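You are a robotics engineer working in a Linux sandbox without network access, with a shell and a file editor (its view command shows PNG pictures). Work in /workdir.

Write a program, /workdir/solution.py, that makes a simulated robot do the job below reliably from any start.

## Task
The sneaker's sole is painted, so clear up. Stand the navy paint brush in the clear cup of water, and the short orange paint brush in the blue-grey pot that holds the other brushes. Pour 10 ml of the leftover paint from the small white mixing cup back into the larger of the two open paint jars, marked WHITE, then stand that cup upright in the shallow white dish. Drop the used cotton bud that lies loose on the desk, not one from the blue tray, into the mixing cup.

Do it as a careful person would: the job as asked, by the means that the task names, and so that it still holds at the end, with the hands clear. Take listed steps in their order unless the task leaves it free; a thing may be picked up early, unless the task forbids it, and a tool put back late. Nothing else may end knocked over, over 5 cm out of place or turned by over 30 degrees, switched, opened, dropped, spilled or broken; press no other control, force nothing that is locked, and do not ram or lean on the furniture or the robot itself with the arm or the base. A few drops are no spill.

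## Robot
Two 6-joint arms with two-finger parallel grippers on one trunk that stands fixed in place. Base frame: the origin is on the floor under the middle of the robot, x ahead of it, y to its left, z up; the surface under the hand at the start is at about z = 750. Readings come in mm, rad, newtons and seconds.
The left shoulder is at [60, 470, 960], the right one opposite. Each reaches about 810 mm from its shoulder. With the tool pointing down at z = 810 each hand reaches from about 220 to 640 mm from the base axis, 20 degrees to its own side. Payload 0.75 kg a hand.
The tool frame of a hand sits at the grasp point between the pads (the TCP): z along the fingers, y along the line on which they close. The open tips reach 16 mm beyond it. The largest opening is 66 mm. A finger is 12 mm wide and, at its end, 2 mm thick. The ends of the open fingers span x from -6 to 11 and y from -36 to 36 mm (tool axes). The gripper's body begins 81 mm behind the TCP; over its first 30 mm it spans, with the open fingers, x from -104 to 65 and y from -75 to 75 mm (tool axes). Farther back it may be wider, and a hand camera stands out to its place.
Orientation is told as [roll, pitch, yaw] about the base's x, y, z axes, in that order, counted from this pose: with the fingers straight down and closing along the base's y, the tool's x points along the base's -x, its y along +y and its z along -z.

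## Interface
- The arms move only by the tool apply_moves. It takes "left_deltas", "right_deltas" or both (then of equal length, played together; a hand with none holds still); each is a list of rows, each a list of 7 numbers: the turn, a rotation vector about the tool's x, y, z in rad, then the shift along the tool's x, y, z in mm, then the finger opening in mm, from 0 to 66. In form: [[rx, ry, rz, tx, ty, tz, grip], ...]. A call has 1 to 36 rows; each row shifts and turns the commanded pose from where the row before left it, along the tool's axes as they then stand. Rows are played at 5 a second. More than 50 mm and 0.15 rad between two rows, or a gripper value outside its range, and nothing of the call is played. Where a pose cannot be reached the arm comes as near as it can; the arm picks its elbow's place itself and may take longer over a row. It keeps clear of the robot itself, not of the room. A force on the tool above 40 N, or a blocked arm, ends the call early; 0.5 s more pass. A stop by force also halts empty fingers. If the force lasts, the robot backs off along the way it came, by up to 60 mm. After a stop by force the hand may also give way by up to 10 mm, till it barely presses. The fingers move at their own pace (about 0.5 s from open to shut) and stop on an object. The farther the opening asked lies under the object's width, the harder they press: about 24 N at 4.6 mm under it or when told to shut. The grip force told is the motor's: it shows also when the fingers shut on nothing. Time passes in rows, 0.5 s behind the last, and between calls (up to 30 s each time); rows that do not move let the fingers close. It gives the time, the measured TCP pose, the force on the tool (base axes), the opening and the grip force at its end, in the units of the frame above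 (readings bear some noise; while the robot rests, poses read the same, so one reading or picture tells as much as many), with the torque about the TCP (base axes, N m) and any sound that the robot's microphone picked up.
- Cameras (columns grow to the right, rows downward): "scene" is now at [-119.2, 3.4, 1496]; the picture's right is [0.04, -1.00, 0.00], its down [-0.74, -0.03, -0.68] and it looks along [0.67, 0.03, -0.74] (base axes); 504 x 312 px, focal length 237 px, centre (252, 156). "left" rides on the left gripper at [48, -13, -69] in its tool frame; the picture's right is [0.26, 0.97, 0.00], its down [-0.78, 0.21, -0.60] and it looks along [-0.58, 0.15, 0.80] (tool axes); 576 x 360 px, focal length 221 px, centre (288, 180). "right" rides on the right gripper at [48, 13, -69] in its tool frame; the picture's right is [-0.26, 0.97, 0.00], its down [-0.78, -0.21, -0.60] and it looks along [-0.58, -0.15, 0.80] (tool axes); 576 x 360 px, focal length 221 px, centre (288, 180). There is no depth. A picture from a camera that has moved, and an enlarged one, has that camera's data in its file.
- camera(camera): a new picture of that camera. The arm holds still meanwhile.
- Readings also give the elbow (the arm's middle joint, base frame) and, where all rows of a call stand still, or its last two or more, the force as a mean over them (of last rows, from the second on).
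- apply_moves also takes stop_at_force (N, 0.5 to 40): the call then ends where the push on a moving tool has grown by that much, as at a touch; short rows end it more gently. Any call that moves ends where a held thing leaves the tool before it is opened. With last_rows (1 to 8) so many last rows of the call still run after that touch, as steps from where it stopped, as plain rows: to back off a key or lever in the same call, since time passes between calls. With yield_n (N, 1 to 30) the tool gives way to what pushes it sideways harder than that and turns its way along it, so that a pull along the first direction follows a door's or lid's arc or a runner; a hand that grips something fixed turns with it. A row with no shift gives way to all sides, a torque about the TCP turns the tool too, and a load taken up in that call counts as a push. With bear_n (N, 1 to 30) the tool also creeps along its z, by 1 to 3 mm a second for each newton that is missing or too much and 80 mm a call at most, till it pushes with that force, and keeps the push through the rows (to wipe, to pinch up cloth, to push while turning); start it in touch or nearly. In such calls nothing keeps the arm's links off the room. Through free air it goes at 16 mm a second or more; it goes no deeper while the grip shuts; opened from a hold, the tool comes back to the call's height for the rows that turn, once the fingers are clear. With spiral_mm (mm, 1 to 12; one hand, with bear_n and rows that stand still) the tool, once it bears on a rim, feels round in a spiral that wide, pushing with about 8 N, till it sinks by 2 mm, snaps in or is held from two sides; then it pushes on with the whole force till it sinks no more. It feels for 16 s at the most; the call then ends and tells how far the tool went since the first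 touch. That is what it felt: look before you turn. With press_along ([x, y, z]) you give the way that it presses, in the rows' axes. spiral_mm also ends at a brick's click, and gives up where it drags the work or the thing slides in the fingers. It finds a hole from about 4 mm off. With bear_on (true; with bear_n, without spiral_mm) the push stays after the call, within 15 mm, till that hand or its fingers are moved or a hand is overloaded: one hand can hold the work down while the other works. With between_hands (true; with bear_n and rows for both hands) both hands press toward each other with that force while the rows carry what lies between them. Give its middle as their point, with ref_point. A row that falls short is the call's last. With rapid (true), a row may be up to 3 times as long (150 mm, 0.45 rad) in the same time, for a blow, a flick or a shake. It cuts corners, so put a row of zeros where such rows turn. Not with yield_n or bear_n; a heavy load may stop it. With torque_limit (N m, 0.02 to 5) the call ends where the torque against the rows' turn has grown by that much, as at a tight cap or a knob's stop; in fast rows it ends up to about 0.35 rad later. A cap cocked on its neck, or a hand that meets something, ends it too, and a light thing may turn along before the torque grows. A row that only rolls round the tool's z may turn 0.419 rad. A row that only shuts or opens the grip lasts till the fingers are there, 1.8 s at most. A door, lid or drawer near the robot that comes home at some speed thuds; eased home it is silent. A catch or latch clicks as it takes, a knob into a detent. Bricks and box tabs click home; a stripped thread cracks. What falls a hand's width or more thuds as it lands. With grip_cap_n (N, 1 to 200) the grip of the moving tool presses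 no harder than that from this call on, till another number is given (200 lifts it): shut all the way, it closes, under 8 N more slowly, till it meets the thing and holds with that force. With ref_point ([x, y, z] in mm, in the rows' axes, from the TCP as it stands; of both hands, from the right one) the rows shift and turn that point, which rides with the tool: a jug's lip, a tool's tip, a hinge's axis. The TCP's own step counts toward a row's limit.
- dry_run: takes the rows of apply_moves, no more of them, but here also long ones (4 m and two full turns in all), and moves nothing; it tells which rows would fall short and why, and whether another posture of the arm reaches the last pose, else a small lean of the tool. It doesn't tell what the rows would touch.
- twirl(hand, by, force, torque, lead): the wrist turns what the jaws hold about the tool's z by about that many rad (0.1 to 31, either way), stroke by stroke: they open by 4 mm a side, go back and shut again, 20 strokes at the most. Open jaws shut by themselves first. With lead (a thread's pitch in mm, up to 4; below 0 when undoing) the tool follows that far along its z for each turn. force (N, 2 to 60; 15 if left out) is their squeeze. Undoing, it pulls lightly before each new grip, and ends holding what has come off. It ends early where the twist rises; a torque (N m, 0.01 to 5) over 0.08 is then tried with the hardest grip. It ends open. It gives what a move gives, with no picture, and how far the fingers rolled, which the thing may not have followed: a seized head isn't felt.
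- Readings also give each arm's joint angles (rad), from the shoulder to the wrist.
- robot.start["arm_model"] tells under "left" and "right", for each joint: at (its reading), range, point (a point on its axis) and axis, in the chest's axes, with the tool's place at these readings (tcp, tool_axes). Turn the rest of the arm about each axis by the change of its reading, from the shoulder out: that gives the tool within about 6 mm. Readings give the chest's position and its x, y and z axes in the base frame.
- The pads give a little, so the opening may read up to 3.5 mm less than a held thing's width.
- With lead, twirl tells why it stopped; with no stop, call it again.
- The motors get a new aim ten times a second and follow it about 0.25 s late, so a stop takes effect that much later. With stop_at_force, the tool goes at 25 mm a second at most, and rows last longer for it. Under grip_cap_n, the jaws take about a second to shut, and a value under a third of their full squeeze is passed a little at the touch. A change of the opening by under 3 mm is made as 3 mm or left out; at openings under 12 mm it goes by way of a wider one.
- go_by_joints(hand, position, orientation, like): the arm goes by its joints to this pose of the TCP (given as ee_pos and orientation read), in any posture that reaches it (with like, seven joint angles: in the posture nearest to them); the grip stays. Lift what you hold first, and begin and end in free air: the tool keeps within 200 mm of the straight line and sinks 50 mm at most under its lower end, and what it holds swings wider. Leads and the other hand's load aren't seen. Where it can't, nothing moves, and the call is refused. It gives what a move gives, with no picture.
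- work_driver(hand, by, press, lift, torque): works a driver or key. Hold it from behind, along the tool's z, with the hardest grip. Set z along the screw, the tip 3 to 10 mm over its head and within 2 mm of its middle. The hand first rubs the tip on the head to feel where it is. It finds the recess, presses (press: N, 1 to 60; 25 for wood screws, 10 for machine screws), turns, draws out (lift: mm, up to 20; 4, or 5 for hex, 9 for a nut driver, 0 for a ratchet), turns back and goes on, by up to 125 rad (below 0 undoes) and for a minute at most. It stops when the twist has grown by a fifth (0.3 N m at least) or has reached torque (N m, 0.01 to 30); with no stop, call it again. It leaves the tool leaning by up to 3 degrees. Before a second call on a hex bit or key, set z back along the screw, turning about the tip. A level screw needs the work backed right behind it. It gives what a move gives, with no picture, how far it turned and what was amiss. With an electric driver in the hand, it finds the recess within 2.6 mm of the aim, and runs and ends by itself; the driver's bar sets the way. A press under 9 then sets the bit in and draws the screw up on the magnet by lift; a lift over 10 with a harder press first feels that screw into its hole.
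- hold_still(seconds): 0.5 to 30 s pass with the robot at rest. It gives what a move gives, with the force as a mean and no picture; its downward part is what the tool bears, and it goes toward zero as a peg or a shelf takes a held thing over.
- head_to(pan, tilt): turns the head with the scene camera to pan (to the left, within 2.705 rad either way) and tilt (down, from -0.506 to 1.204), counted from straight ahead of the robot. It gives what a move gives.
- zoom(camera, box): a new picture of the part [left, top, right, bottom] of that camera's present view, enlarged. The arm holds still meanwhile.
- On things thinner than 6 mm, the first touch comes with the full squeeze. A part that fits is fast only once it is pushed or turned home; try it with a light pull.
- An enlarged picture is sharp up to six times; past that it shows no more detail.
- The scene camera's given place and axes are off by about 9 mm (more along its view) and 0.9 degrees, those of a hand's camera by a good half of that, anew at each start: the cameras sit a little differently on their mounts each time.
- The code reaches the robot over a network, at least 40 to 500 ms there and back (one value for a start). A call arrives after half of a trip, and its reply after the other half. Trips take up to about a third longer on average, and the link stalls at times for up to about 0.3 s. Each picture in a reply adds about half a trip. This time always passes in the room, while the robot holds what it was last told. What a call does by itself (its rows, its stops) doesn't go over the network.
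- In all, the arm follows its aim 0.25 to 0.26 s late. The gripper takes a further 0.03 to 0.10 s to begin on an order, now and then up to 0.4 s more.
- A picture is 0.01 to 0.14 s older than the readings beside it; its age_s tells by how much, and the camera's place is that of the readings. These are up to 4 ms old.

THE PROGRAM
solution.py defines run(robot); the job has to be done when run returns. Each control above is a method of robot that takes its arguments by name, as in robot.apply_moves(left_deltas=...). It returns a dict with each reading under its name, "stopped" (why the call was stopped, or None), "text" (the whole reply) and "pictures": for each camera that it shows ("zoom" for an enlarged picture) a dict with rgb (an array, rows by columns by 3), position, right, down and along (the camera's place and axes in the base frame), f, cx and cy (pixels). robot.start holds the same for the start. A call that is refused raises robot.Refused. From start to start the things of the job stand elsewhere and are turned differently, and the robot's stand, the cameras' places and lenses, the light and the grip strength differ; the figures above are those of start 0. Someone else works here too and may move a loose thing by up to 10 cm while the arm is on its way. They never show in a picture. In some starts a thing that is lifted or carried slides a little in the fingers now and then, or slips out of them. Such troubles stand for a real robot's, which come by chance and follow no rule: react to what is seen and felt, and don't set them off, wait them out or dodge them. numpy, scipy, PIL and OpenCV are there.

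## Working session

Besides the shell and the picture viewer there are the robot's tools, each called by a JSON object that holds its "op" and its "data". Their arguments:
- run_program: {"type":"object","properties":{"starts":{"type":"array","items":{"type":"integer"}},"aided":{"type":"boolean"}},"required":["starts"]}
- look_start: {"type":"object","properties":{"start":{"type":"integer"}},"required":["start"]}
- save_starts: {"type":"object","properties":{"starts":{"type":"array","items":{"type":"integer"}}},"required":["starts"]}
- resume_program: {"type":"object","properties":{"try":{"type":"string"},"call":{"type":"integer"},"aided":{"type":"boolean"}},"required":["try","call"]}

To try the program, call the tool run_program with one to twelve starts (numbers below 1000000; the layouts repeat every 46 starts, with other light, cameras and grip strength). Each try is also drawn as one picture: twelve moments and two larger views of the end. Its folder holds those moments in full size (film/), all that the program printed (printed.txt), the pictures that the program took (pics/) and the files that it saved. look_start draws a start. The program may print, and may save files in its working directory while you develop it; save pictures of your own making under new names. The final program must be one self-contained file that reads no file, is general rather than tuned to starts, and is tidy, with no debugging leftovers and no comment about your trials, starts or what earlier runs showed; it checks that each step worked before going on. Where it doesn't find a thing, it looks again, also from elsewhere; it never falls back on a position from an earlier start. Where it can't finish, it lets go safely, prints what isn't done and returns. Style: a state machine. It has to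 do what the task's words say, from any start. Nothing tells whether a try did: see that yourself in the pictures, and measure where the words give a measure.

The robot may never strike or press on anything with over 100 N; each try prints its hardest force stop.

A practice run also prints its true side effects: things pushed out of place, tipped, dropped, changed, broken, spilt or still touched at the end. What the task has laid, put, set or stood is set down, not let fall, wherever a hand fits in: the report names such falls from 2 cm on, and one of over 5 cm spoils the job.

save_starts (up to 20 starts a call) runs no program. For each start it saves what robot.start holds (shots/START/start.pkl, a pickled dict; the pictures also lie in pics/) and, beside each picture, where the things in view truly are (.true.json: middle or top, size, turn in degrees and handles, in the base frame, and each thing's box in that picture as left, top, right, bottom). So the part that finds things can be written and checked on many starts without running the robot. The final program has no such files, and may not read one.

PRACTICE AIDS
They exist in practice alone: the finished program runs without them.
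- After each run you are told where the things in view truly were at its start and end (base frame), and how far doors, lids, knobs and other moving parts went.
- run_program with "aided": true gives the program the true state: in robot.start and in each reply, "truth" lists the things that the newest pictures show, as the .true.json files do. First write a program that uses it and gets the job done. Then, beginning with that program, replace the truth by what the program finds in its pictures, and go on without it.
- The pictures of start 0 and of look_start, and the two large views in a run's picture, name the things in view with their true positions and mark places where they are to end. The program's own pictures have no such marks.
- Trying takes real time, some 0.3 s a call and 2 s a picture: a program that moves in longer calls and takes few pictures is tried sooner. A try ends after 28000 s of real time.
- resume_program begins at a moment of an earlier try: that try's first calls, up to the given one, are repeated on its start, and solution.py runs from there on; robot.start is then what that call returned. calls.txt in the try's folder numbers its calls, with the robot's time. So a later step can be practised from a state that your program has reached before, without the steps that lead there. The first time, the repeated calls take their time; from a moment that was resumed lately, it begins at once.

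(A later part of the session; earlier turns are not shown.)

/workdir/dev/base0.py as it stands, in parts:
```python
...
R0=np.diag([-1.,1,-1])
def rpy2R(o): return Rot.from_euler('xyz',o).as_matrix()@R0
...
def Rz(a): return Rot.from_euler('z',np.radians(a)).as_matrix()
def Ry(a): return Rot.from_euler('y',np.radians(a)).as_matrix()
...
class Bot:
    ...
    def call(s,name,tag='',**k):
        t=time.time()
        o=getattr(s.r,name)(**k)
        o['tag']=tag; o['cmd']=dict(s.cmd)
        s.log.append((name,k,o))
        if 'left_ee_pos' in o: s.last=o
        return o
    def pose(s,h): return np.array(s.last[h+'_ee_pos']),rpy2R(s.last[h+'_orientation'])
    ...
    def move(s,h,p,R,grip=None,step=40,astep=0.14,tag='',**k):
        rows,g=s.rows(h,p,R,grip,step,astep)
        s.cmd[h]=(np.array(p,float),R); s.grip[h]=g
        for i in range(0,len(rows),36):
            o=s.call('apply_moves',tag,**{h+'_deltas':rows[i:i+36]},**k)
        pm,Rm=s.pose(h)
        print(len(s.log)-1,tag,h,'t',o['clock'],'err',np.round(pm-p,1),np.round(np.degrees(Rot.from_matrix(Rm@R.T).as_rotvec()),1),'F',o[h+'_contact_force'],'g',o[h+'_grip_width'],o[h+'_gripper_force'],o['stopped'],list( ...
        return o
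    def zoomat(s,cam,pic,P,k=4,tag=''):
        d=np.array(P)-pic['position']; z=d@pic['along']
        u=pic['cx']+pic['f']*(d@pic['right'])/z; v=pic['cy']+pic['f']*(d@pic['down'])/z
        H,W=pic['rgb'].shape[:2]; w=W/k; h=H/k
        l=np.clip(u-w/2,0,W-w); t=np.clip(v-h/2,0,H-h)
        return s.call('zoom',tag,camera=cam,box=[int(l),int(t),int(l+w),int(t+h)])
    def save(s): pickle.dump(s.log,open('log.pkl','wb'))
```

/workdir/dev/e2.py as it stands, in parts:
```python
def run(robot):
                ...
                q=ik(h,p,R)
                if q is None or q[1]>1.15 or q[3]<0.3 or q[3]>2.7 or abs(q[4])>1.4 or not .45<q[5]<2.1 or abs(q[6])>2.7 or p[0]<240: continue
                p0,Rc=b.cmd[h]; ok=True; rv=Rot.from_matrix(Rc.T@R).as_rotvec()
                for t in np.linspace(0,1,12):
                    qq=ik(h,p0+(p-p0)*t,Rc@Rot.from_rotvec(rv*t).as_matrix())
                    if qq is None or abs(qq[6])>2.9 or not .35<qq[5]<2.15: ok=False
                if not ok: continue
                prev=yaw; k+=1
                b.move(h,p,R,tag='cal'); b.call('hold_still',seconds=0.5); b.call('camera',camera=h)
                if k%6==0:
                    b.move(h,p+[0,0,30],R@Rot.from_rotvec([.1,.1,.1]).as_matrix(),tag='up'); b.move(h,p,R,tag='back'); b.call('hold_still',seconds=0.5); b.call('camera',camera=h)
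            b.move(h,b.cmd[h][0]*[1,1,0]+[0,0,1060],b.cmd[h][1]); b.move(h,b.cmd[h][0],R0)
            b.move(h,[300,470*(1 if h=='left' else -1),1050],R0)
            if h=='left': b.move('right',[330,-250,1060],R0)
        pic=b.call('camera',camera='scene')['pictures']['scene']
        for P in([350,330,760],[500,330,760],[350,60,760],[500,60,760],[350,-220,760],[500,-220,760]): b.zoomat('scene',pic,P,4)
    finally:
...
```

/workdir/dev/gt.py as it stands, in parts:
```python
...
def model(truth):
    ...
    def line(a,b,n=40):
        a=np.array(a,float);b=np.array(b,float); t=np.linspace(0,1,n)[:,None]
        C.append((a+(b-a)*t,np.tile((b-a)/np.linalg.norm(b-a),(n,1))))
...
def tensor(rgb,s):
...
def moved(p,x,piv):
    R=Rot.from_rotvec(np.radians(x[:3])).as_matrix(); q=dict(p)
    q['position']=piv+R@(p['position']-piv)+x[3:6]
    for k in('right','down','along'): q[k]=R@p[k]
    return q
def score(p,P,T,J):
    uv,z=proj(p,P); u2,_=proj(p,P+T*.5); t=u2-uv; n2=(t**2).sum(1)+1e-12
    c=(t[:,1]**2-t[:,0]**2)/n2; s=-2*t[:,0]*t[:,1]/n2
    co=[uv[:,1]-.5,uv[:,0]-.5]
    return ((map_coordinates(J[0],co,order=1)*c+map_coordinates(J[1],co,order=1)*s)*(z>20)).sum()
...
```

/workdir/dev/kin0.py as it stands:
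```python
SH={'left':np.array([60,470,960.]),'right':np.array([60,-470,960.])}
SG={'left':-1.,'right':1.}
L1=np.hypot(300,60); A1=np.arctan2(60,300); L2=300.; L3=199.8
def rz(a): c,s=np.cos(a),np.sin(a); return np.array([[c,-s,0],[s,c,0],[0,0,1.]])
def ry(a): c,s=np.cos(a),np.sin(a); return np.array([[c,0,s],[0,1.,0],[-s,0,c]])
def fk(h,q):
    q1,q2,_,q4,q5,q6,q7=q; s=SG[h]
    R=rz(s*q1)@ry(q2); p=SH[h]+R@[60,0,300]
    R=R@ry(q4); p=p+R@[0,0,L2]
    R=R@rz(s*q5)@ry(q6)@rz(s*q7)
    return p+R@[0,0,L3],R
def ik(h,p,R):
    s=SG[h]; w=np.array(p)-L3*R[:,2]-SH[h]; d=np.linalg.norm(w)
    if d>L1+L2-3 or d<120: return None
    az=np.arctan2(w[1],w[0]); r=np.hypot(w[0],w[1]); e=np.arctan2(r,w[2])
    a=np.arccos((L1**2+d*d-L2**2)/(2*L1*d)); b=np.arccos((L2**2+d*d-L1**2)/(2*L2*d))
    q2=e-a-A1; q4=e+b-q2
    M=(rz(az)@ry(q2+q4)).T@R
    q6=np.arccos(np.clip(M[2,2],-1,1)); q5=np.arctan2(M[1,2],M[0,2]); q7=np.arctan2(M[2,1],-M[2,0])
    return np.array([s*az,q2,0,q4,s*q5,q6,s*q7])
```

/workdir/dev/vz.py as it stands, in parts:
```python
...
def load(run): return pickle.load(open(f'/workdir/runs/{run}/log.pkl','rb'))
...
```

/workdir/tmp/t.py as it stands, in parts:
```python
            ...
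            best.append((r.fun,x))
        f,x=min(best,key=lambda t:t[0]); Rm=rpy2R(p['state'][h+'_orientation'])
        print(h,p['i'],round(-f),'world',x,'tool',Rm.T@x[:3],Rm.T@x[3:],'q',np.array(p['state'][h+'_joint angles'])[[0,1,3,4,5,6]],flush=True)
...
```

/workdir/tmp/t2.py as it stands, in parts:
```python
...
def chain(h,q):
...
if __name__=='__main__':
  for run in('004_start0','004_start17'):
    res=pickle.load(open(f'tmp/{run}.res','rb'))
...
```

View /workdir/tmp/a.png

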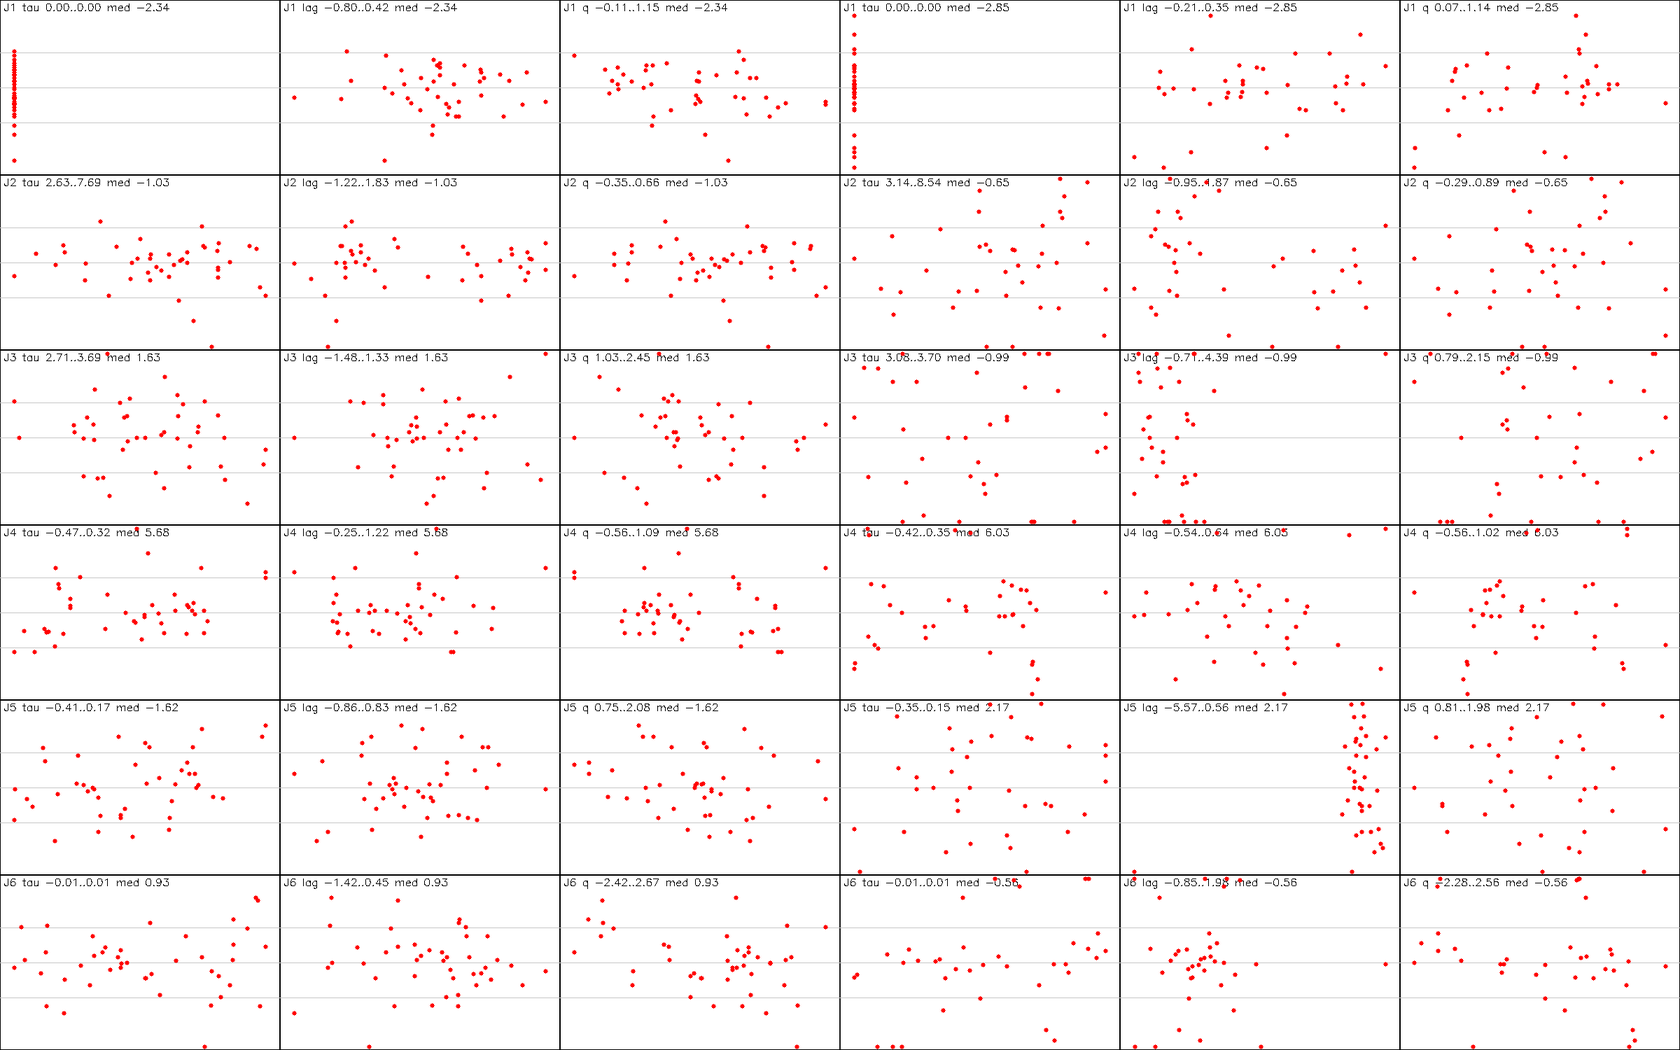

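```bash
cd /workdir; cat > tmp/t3.py <<'E'
import sys,json,glob; sys.path.insert(0,'dev')
from gt import *
h=sys.argv[1]; res=[]
for s in range(30):
    d=pickle.load(open(f'shots/{s}/start.pkl','rb')); tr={}
    for f in glob.glob(f'shots/{s}/pics/*.true.json'):
        for t in json.load(open(f))['things']: tr[t['name']]=t
    C=model(tr.values()); P=np.vstack([c[0] for c in C]); T=np.vstack([c[1] for c in C])
    p=d['pictures'][h]
    J=tensor(p['rgb'],(5,2.5,1.3)); piv=np.array(d[h+'_ee_pos'])
    best=[]
    G=np.arange(-9,9.1,1.5)
    sc=[(score(moved(p,np.array([a,b,c,0,0,0]),piv),P,T,J[0]),a,b,c) for a in G for b in G for c in G]
    sc.sort(reverse=True)
    for s0,a,b,c in sc[:5]:
        x=np.array([a,b,c,0,0,0.])
        for j in J:
            r=minimize(lambda x:-score(moved(p,x,piv),P,T,j)+(x[3:]**2).sum()/60,x,method='BFGS',options={'eps':.02,'gtol':.05}); x=r.x
        best.append((r.fun,x))
    f,x=min(best,key=lambda t:t[0]); a=-d[h+'_joint angles'][0]*SG[h]
    print(h,s,round(-f),x,'radial frame',rz(a)@x[:3],rz(a)@x[3:]); res.append(np.r_[rz(a)@x[:3],rz(a)@x[3:]])
res=np.array(res); print(np.median(res,0),res.std(0))
E
python3 tmp/t3.py right > tmp/o.txt & python3 tmp/t3.py left; wait; cat tmp/o.txt
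```

```text
left 0 425 [-4.57  4.18  3.46 -0.53 -0.42  4.69] radial frame [-6.14 -0.78  3.46] [-0.02 -0.68  4.69]
left 1 267 [-4.19  0.09  2.61  0.7   6.28  5.1 ] radial frame [-2.57 -3.31  2.61] [-4.61  4.31  5.1 ]
left 2 231 [-1.61 -0.62  2.41  1.08 11.47 14.93] radial frame [-0.47 -1.65  2.41] [-8.5   7.79 14.93]
left 3 260 [-0.57 -3.84 -0.53  5.69  2.75  9.49] radial frame [ 2.61 -2.88 -0.53] [1.49 6.15 9.49]
left 4 286 [-1.44  0.6  -2.66  4.54 10.    2.12] radial frame [-1.35 -0.79 -2.66] [-5.24  9.66  2.12]
left 5 387 [-0.46  2.99 -2.23  5.59  2.64 -5.16] radial frame [-2.57  1.61 -2.23] [ 1.64  5.96 -5.16]
left 6 291 [ 4.21 -1.99 -5.58 -3.49  0.47 15.3 ] radial frame [ 4.23  1.95 -5.58] [-2.59 -2.37 15.3 ]
left 7 294 [-1.62  1.78 -1.38  5.5  -1.88 -1.35] radial frame [-2.39 -0.28 -1.38] [ 4.73  3.38 -1.35]
left 8 293 [1.67 1.26 0.97 3.1  6.28 8.71] radial frame [-0.32  2.07  0.97] [-4.06  5.7   8.71]
left 9 251 [-0.54  2.56 -0.47 -0.14 -0.55  5.93] radial frame [-2.53  0.7  -0.47] [ 0.42 -0.38  5.93]
left 10 338 [-3.59 -1.41 -0.77 -7.05  0.62 15.06] radial frame [-0.82 -3.77 -0.77] [-4.44 -5.52 15.06]
left 11 216 [-3.88 -1.11  2.89 -9.08 15.68 15.7 ] radial frame [-1.6  -3.71  2.89] [-17.88   2.9   15.7 ]
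left 12 268 [-0.42  0.92 -2.56  1.16 -1.78  1.22] radial frame [-1.01  0.05 -2.56] [2.11 0.23 1.22]
left 13 312 [-1.34  0.47 -3.09  2.25  1.3   1.55] radial frame [-1.02 -0.98 -3.09] [-0.16  2.59  1.55]
left 14 340 [-3.88  1.95 -0.51  3.67  2.14  9.55] radial frame [-3.97 -1.76 -0.51] [0.68 4.19 9.55]
left 15 343 [-1.48 -0.56 -3.48 -1.92 -3.06 10.31] radial frame [-0.24 -1.56 -3.48] [ 1.73 -3.18 10.31]
left 16 227 [-1.93  0.01 -4.83  3.73 12.37  8.94] radial frame [-1.21 -1.51 -4.83] [-7.41 10.58  8.94]
left 17 309 [-3.87  5.53  2.6   0.72 -1.85 14.77] radial frame [-6.56  1.6   2.6 ] [ 1.76 -0.91 14.77]
left 18 332 [ 2.02  1.84 -0.26  4.07  9.27  5.43] radial frame [-0.12  2.73 -0.26] [-4.53  9.05  5.43]
left 19 321 [ 1.55  0.61  0.8  -0.27  0.2   6.54] radial frame [0.53 1.58 0.8 ] [-0.32 -0.08  6.54]
left 20 231 [-0.99 -3.03 -6.25  6.82 -2.2  -0.94] radial frame [ 1.71 -2.7  -6.25] [ 6.04  3.86 -0.94]
left 21 194 [-3.36  2.57 -1.23 -3.33  0.82  2.56] radial frame [-4.06 -1.2  -1.23] [-2.63 -2.21  2.56]
left 22 172 [-4.2   1.37 -0.28 -9.93  0.31  9.96] radial frame [-3.5  -2.69 -0.28] [-5.87 -8.01  9.96]
left 23 313 [-2.05  0.74  3.33  1.2   0.35  1.34] radial frame [-1.65 -1.43  3.33] [0.28 1.21 1.34]
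left 24 311 [-1.14 -2.87  2.19 -2.95 -6.07  9.23] radial frame [ 1.63 -2.62  2.19] [ 3.12 -5.99  9.23]
left 25 324 [ 3.43 -1.63  0.69  0.47  0.48 -0.31] radial frame [3.79 0.17 0.69] [ 0.19  0.64 -0.31]
left 26 345 [-1.11 -0.34 -1.37  2.08  3.67 -5.86] radial frame [-0.45 -1.07 -1.37] [-1.5   3.95 -5.86]
left 27 403 [-0.23  1.99  0.58 -1.12 -1.23  4.56] radial frame [-1.65  1.13  0.58] [ 0.19 -1.66  4.56]
left 28 363 [-0.02  3.89  0.79  0.68  9.8   6.57] radial frame [-3.37  1.95  0.79] [-8.11  5.53  6.57]
left 29 261 [ 0.88  1.28 -1.53  5.3   3.21  2.75] radial frame [-0.73  1.37 -1.53] [-0.39  6.18  2.75]
[-1.11 -0.89 -0.49 -0.24  2.75  5.68] [2.44 1.88 2.54 4.68 4.62 5.83]
right 0 352 [-1.97 -1.17 -2.84 -5.24 -0.69  6.68] radial frame [-1.99  1.13 -2.84] [-3.19  4.21  6.68]
right 1 241 [ 0.29  2.51 -1.31 -0.71 -1.23 15.71] radial frame [ 2.12  1.36 -1.31] [-1.4  -0.23 15.71]
right 2 192 [ 0.64  2.74 -3.18 -3.1  -0.41 -0.29] radial frame [ 2.29  1.64 -3.18] [-2.6   1.74 -0.29]
right 3 382 [ 0.57 -1.93  1.19 -7.51 10.5   0.97] radial frame [-1.39 -1.45  1.19] [ 5.4  11.73  0.97]
right 4 344 [ 0.83 -0.82  2.09 -1.95  4.75  5.8 ] radial frame [-0.09 -1.16  2.09] [2.37 4.56 5.8 ]
right 5 293 [-0.45 -1.3  -0.33  0.25  5.02 -1.02] radial frame [-1.35 -0.25 -0.33] [ 4.5   2.24 -1.02]
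right 6 268 [ -1.15  -2.92   1.6  -27.79   1.86  12.61] radial frame [-3.01 -0.86  1.6 ] [-15.41  23.2   12.61]
right 7 290 [-0.3   2.23  0.47 -2.14 -1.79  5.13] radial frame [1.51 1.68 0.47] [-2.75  0.47  5.13]
right 8 157 [-0.26 -1.93  0.99 -5.06  6.48 -6.07] radial frame [-1.29 -1.45  0.99] [-0.57  8.2  -6.07]
right 9 195 [ 0.57 -0.85 -1.36  1.22  3.76 -1.63] radial frame [ 0.16 -1.01 -1.36] [ 2.68  2.91 -1.63]
right 10 294 [ 1.56 -1.42 -1.77 -0.8  -1.18  5.64] radial frame [ 0.31 -2.08 -1.77] [-1.37 -0.41  5.64]
right 11 352 [ 1.68  1.97 -2.21 -3.31 10.06  3.25] radial frame [ 2.54 -0.47 -2.21] [7.06 7.9  3.25]
right 12 240 [ 6.5   2.02  0.57 -1.57  2.08  1.76] radial frame [ 6.31 -2.55  0.57] [0.1  2.61 1.76]
right 13 337 [ 2.93  2.37  0.66 -0.58  2.93 -1.87] radial frame [3.77 0.06 0.66] [ 1.35  2.67 -1.87]
right 14 452 [  2.54   0.89   2.77 -11.25  -0.23   5.09] radial frame [ 2.04 -1.75  2.77] [-5.84  9.61  5.09]
right 15 289 [-0.24  1.33 -0.42 -2.62 -1.61  4.01] radial frame [ 0.87  1.04 -0.42] [-2.92  0.99  4.01]
right 16 354 [ 3.82  1.31 -2.02 -1.74 -0.16  1.85] radial frame [ 3.74 -1.53 -2.02] [-1.42  1.03  1.85]
right 17 274 [-0.28 -2.04 -2.98 -2.9   2.67 -4.72] radial frame [-1.8  -0.99 -2.98] [ 0.42  3.92 -4.72]
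right 18 208 [-2.57 -1.32 -1.4  -1.13  7.21 -1.5 ] radial frame [-2.65  1.16 -1.4 ] [ 4.88  5.43 -1.5 ]
right 19 283 [-0.57 -0.85 -3.89 -2.49  7.1  -4.18] radial frame [-1.02 -0.05 -3.89] [ 4.2   6.24 -4.18]
right 20 268 [-4.52 -1.23  2.21  1.7   1.28 -4.5 ] radial frame [-3.76  2.8   2.21] [ 2.05 -0.55 -4.5 ]
right 21 201 [-2.09 -4.11  0.12 -6.14 -2.44 -6.32] radial frame [-3.81 -2.6   0.12] [-6.56  0.81 -6.32]
right 22 164 [-4.41 -3.72  3.84 -3.88 -1.92 -5.1 ] radial frame [-5.73 -0.69  3.84] [-4.3   0.53 -5.1 ]
right 23 148 [-1.34 -4.12 -0.64 -0.99  1.98 -0.65] radial frame [-4.04 -1.54 -0.64] [ 0.92  2.01 -0.65]
right 24 487 [ 4.85  1.32 -4.48 -5.95  1.25  7.02] radial frame [ 4.15 -2.83 -4.48] [-2.91  5.34  7.02]
right 25 277 [-0.28 -2.44 -0.09 -0.31  5.63 -5.15] radial frame [-2.15 -1.2  -0.09] [ 4.4   3.53 -5.15]
right 26 209 [-3.19  0.29  1.05  1.51 -0.01  3.04] radial frame [-1.67  2.73  1.05] [ 0.89 -1.22  3.04]
right 27 230 [-0.66  4.89  1.02 -0.72 -9.29  4.28] radial frame [3.61 3.36 1.02] [-8.01 -4.77  4.28]
right 28 229 [  3.02  -3.77   2.24  -1.5   -0.81 -10.09] radial frame [-1.11 -4.7   2.24] [ -1.57   0.68 -10.09]
right 29 345 [-1.47 -0.21  0.63 -7.24  0.53  8.47] radial frame [-1.11  1.    0.63] [-4.23  5.91  8.47]
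[-1.06 -0.77  0.01 -0.97  2.64  1.36] [2.82 1.83 2.03 4.57 4.99 5.78]
```

```bash
cd /workdir; cat > tmp/t4.py <<'E'
import sys; sys.path.insert(0,'dev'); sys.path.insert(0,'tmp')
from gt import *
from t2 import chain
I=[0,1,3,4,5,6]
img=np.full((6*250,4*450,3),255,np.uint8); col=0
for run in('004_start0','004_start17'):
    L=load(run)
    for h in('left','right'):
        rows=[]
        for i,(n,k,o) in enumerate(L):
            if n=='apply_moves' and h+'_deltas' in k and L[i+1][0]=='hold_still':
                p,R=o['cmd'][h]; r=np.array(k[h+'_deltas'][-1]); Rp=R@Rot.from_rotvec(-r[:3]).as_matrix(); pp=p-Rp@r[3:6]
                qc=ik(h,p,R); qp=ik(h,pp,Rp)
                q0=np.array(o[h+'_joint angles']); o2=L[i+1][2]; q1=ik(h,o2[h+'_ee_pos'],rpy2R(o2[h+'_orientation'])); q1b=np.array(o2[h+'_joint angles'])
                if q1 is None: continue
                rows.append((np.degrees(qc-qp)[I],np.degrees(q1b-qc)[I],np.degrees(q1b-q0)[I],chain(h,qc)[1]))
        for j in range(6):
            k=col
            cv2.rectangle(img,(k*450,j*250),(k*450+449,j*250+249),(0,0,0))
            cv2.putText(img,f'{run} {h} J{j+1} creep {np.std([r[2][j] for r in rows]):.2f}',(k*450+5,j*250+15),0,.5,(0,0,0))
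            for d in(-1,0,1): cv2.line(img,(k*450,j*250+125-d*55),(k*450+449,j*250+125-d*55),(200,200,200))
            cv2.line(img,(k*450+225,j*250),(k*450+225,j*250+249),(200,200,200))
            t=np.array([r[3][j] for r in rows]); t=(t-t.min())/(np.ptp(t)+1e-9)
            for r,tt in zip(rows,t): cv2.circle(img,(int(k*450+225+np.clip(r[0][j],-8.5,8.5)*25),int(j*250+125-np.clip(r[1][j],-2.2,2.2)*55)),3,(int(255*(1-tt)),0,int(255*tt)),-1)
        col+=1
cv2.imwrite('tmp/a.png',img)
E
python3 tmp/t4.py
```

```text
(no output)
```

View /workdir/tmp/a.png

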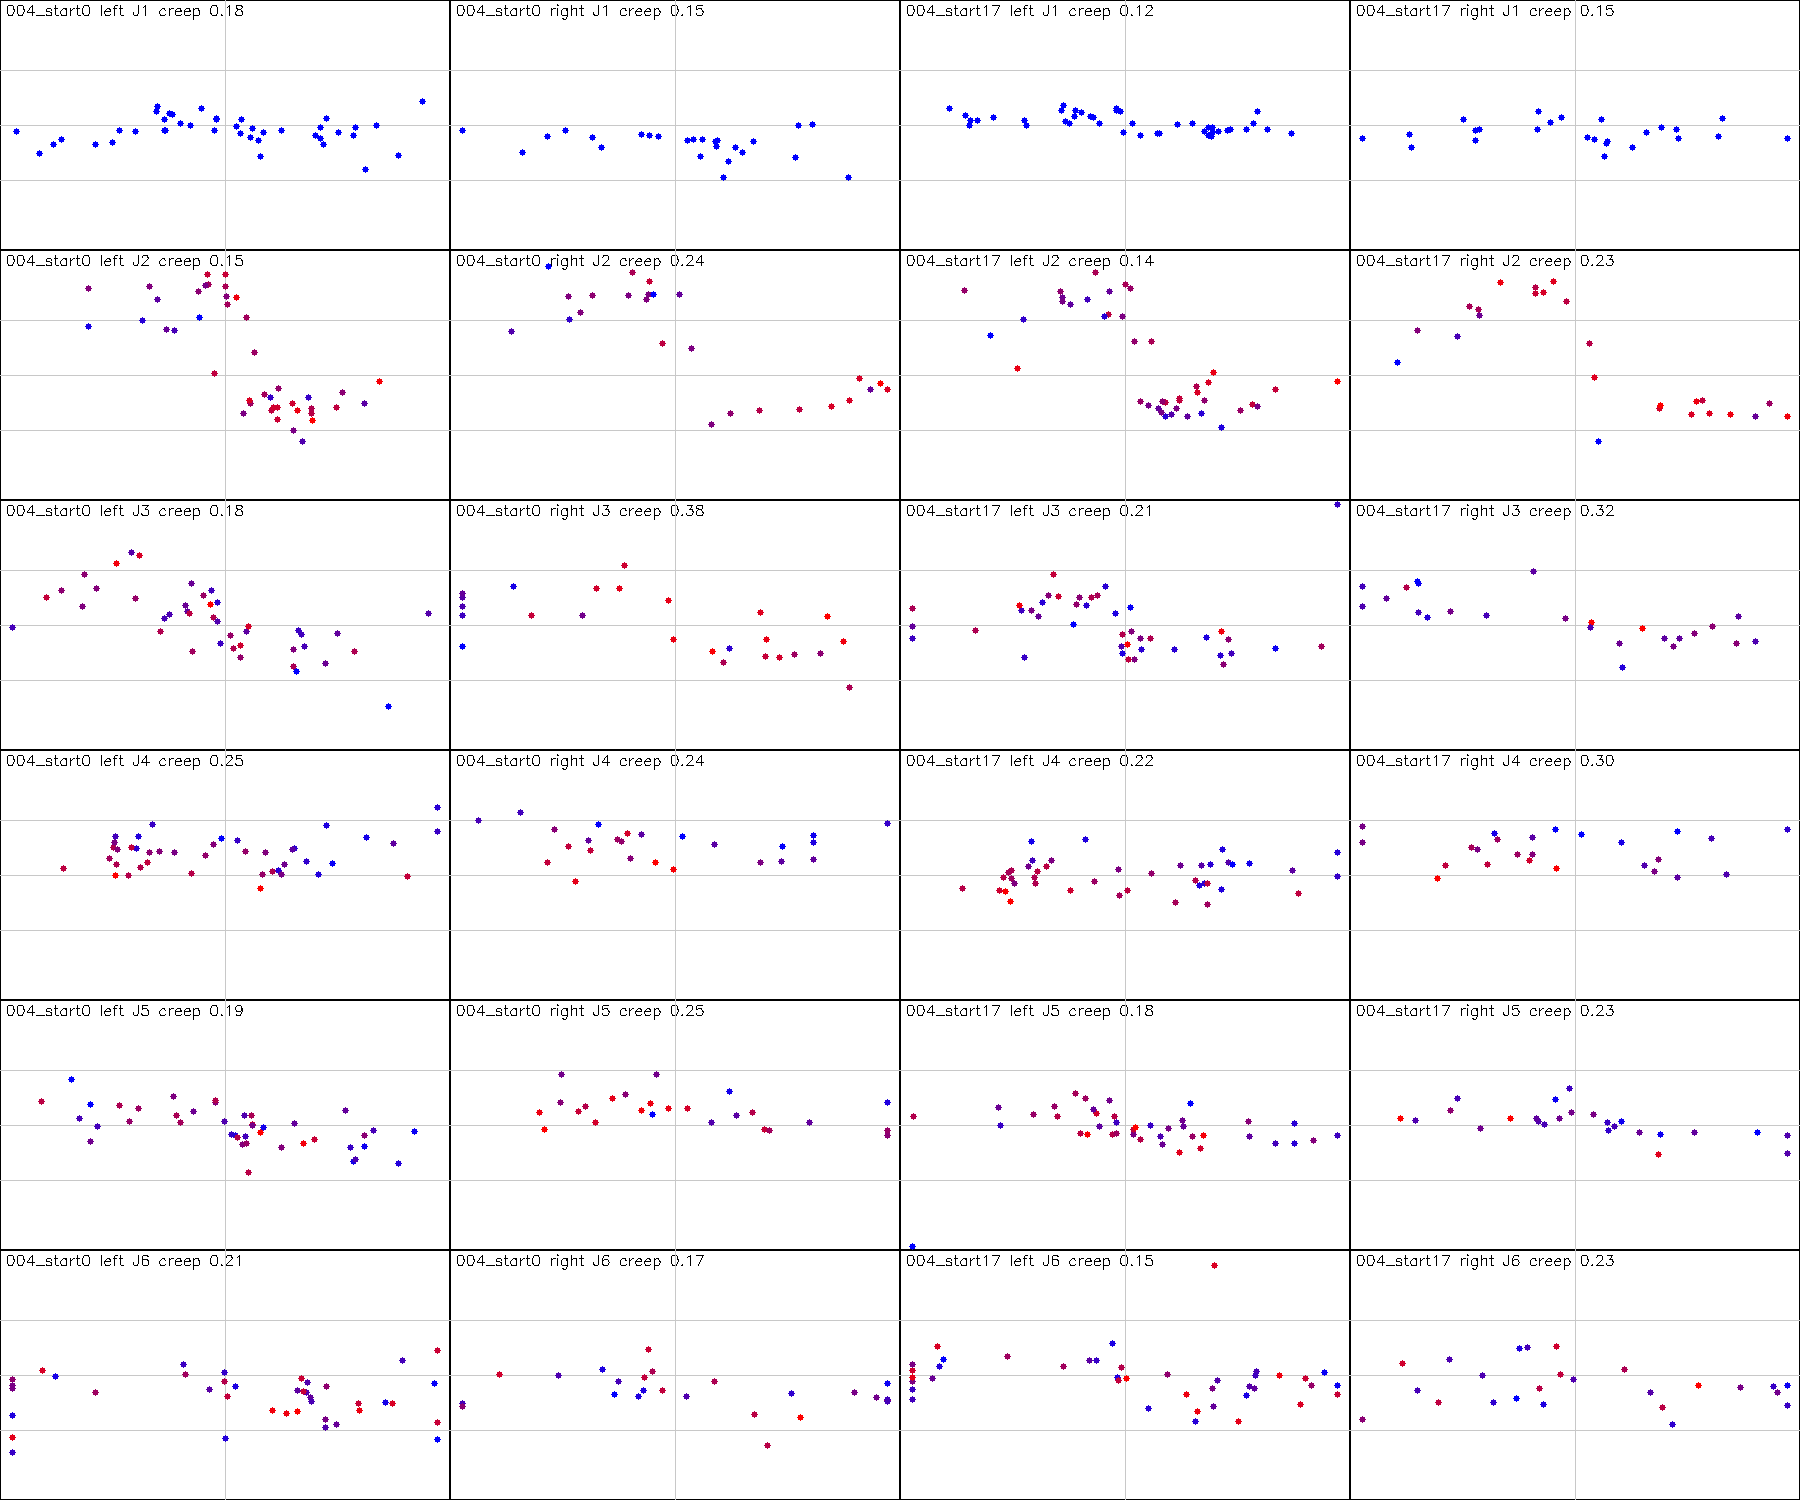

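```bash
cd /workdir; cat > dev/e3.py <<'E'
def run(robot):
    b=Bot(robot)
    try:
        b.move('left',[300,470,1050],R0)
        h='right'
        for c,R in((np.array([300,-120,830.]),R0),(np.array([400,60,900.]),Rz(50)@Ry(-40)@R0)):
            b.move(h,c+[0,0,120],R); b.move(h,c,R)
            for ax in(2,0):
                p=c.copy()
                for d in [-3]*3+[3]*9+[-3]*6:
                    p[ax]+=d; b.move(h,p,R,tag='step')
            for k in range(3):
                o=b.call('hold_still',seconds=3); print(o[h+'_ee_pos'],o[h+'_orientation'],o[h+'_contact_force'],o[h+'_joint angles'])
            if R is R0:
                b.move(h,[300,-120,790],R,grip=20)
                b.call('camera',camera=h)
                for z in range(780,744,-4): b.move(h,[300,-120,z],R,tag='press %d'%z)
                b.call('camera',camera=h)
                b.move(h,[300,-120,800],R)
                b.move(h,[300,-120,790],R)
                o=b.move(h,[300,-120,745],R,step=3,stop_at_force=5,tag='touch'); print(o['text'])
                o=b.call('apply_moves',right_deltas=[[0,0,0,0,0,0,20]]); print(o['right_ee_pos'],o['right_contact_force'])
                o=b.call('apply_moves',right_deltas=[[0,0,0,0,0,-40,20]]); print(o['right_ee_pos'],o['right_contact_force'])
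                b.cmd[h]=b.pose(h)
                b.move(h,[300,-120,900],R)
                for g in(66,50,30,10,0):
                    b.move(h,[300,-120,900],R,grip=g); b.call('camera',camera=h)
                pic=b.last
                b.call('zoom',camera=h,box=[192,90,384,210])
                b.move(h,[300,-120,900],R,grip=66)
        # look at the right gripper with the left camera and the head
        b.move(h,[350,-60,950],Rz(0)@R0)
        b.move('left',[350,200,1000],Rz(-90)@Ry(-50)@R0); b.call('camera',camera='left')
        b.move(h,[350,-60,950],Rz(90)@R0); b.call('camera',camera='left')
        pic=b.call('camera',camera='scene')['pictures']['scene']; b.zoomat('scene',pic,[350,-60,1030],3)
    finally:
        b.save()
E
cat dev/base0.py dev/kin0.py dev/e3.py > solution.py
```

```text
(no output)
```

{"op": "run_program", "data": {"starts": [0]}}

```text
start 0: the program ran to its end; ended at 114 s after 120 calls; force stops 0; side effects: none; picture: runs/005_start0/film.png
truly, at the start (base frame, mm): navy paint brush middle [391.0, -273.0, 753.0], turned 79.0 degrees; rinsing cup middle [490.0, -2.0, 793.0], turned -123.0 degrees; short orange paint brush middle [296.0, 21.0, 753.0], turned 166.0 degrees; brush pot middle [505.0, -225.0, 800.0], turned 180.0 degrees; mixing cup middle [343.0, 189.0, 773.0], turned 171.0 degrees; white paint jar middle [439.0, 181.0, 771.0], turned 26.0 degrees; white paint dish middle [314.0, 403.0, 764.0], turned 56.0 degrees; cotton bud middle [514.0, 84.0, 752.0], turned -163.0 degrees; red paint brush middle [485.0, -232.0, 838.0], turned 179.0 degrees; yellow paint brush middle [484.0, -219.0, 837.0], turned -178.0 degrees; wax dauber middle [492.0, -142.0, 785.0], turned -180.0 degrees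; yellow jar cap middle [484.0, 346.0, 789.0], turned -90.0 degrees; yellow paint jar middle [484.0, 346.0, 771.0], turned -90.0 degrees; folded cleaning cloth middle [555.0, 210.0, 753.0], its own corners [[617.0, 280.0, 751.0], [610.0, 281.0, 753.0], [611.0, 277.0, 754.0], [615.0, 273.0, 756.0]], 27% lying open; black jar cap middle [486.0, 422.0, 789.0], turned -90.0 degrees; red jar cap middle [547.0, 366.0, 789.0], turned -90.0 degrees
truly, at the end (base frame, mm): navy paint brush middle [391.0, -273.0, 753.0], turned 79.0 degrees; rinsing cup middle [490.0, -2.0, 793.0], turned -123.0 degrees; short orange paint brush middle [296.0, 21.0, 753.0], turned 166.0 degrees; brush pot middle [505.0, -225.0, 800.0], turned 180.0 degrees; mixing cup middle [343.0, 189.0, 773.0], turned 171.0 degrees; white paint jar middle [439.0, 181.0, 771.0], turned 26.0 degrees; white paint dish middle [314.0, 403.0, 764.0], turned 56.0 degrees; cotton bud middle [514.0, 84.0, 752.0], turned -163.0 degrees; yellow paint brush middle [484.0, -219.0, 837.0], turned -178.0 degrees; red paint brush middle [485.0, -232.0, 838.0], turned 179.0 degrees; wax dauber middle [492.0, -142.0, 785.0], turned -180.0 degrees; yellow jar cap middle [484.0, 346.0, 789.0], turned -90.0 degrees; yellow paint jar middle [484.0, 346.0, 771.0], turned -90.0 degrees; folded cleaning cloth middle [555.0, 210.0, 753.0], its own corners [[617.0, 280.0, 751.0], [610.0, 281.0, 753.0], [611.0, 277.0, 754.0], [615.0, 273.0, 756.0]], 27% lying open; red jar cap middle [547.0, 366.0, 789.0], turned -90.0 degrees; black jar cap middle [486.0, 422.0, 789.0], turned -90.0 degrees
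 None []
92 step right t 80.7 err [ 2.5  2.2 22.2] [ 1.7 -1.1  0.2] F [2.0, 2.1, 3.7] g 66.0 0.1 None []
93 step right t 81.5 err [ 4.4  2.1 20.3] [ 1.6 -1.   0.1] F [6.3, 9.5, 4.2] g 66.0 0.1 None []
94 step right t 82.2 err [ 4.9  2.9 18.8] [ 1.5 -1.   0.1] F [5.6, 9.7, 3.4] g 66.0 0.1 None []
95 step right t 83.0 err [ 3.2  3.1 15.4] [ 1.2 -0.8  0. ] F [7.9, 13.4, 3.4] g 66.0 0.1 None []
96 step right t 83.8 err [-0.4  2.9 14.6] [ 1.1 -0.7  0.2] F [0.5, 1.2, -0.4] g 66.0 0.0 None []
97 step right t 84.5 err [-1.4  1.9 14.3] [ 1.1 -0.7  0.2] F [-3.7, -3.8, -2.0] g 66.0 0.1 None []
98 step right t 85.3 err [-1.7  1.5 16.6] [ 1.2 -0.9  0.2] F [-10.2, -15.6, -2.7] g 66.0 0.0 None []
99 step right t 86.1 err [-1.1  0.8 18.8] [ 1.5 -0.9  0.3] F [-11.6, -17.8, -1.9] g 66.0 0.0 None []
100 step right t 86.8 err [-1.3  1.3 22.3] [ 1.7 -1.1  0.3] F [-12.8, -19.1, -0.8] g 66.0 0.0 None []
101 step right t 87.6 err [-0.6  1.2 22.3] [ 1.7 -1.1  0.3] F [-13.3, -19.7, -1.8] g 66.0 0.2 None []
102 step right t 88.3 err [-1.3  0.9 22. ] [ 1.7 -1.1  0.2] F [-14.2, -19.8, -0.7] g 66.0 0.0 None []
103 step right t 89.1 err [-1.8  1.5 22.2] [ 1.6 -1.   0.2] F [-13.2, -19.4, -1.4] g 66.0 0.0 None []
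104 step right t 89.9 err [-1.9  0.9 22.7] [ 1.6 -1.   0.3] F [-14.1, -20.7, -2.4] g 66.0 0.1 None []
105 step right t 90.6 err [ 1.6  0.9 22.7] [ 1.6 -1.   0.1] F [0.0, -1.6, 3.4] g 66.0 0.1 None []
106 step right t 91.4 err [ 1.8  2.1 21.3] [ 1.5 -0.9  0.1] F [6.6, 8.2, 4.0] g 66.0 0.0 None []
107 step right t 92.3 err [ 1.9  1.5 17.6] [ 1.3 -0.8  0.1] F [7.6, 10.7, 3.7] g 66.0 0.0 None []
108 step right t 93.0 err [ 1.9  1.3 13.9] [ 1.  -0.6  0.2] F [9.5, 13.4, 2.6] g 66.0 0.0 None []
109 step right t 93.8 err [ 2.3  1.2 11. ] [ 0.9 -0.6  0.1] F [10.1, 15.4, 1.4] g 66.0 0.1 None []
110 step right t 94.6 err [2.4 1.1 8.6] [ 0.7 -0.4  0.1] F [10.7, 16.5, 0.5] g 66.0 0.0 None []
[402.0, 60.9, 908.3] [0.002, -0.712, 0.873] [7.7, 12.2, 0.1] [1.03, 0.621, 0.0, 1.323, -0.211, 0.501, 0.305]
[401.7, 60.8, 908.3] [0.002, -0.712, 0.875] [5.8, 9.5, -1.4] [1.031, 0.621, 0.0, 1.325, -0.211, 0.501, 0.305]
[401.1, 60.7, 908.4] [0.002, -0.712, 0.875] [4.6, 7.9, -0.7] [1.031, 0.62, 0.0, 1.326, -0.211, 0.501, 0.305]
114  right t 107.5 err [ 0.  -0.8 -2.7] [-0.   0.1  0.7] F [-0.2, 0.5, -8.6] g 66.0 0.0 None []
115  left t 110.7 err [-2.1  3.4 -3.2] [0.1 0.  0.6] F [-11.3, 5.5, -1.2] g 66.0 0.1 None []
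117  right t 113.7 err [-0.3 -0.2  2.3] [ 0.1 -0.  -0.2] F [6.4, 7.6, -2.5] g 66.0 0.0 None []
```

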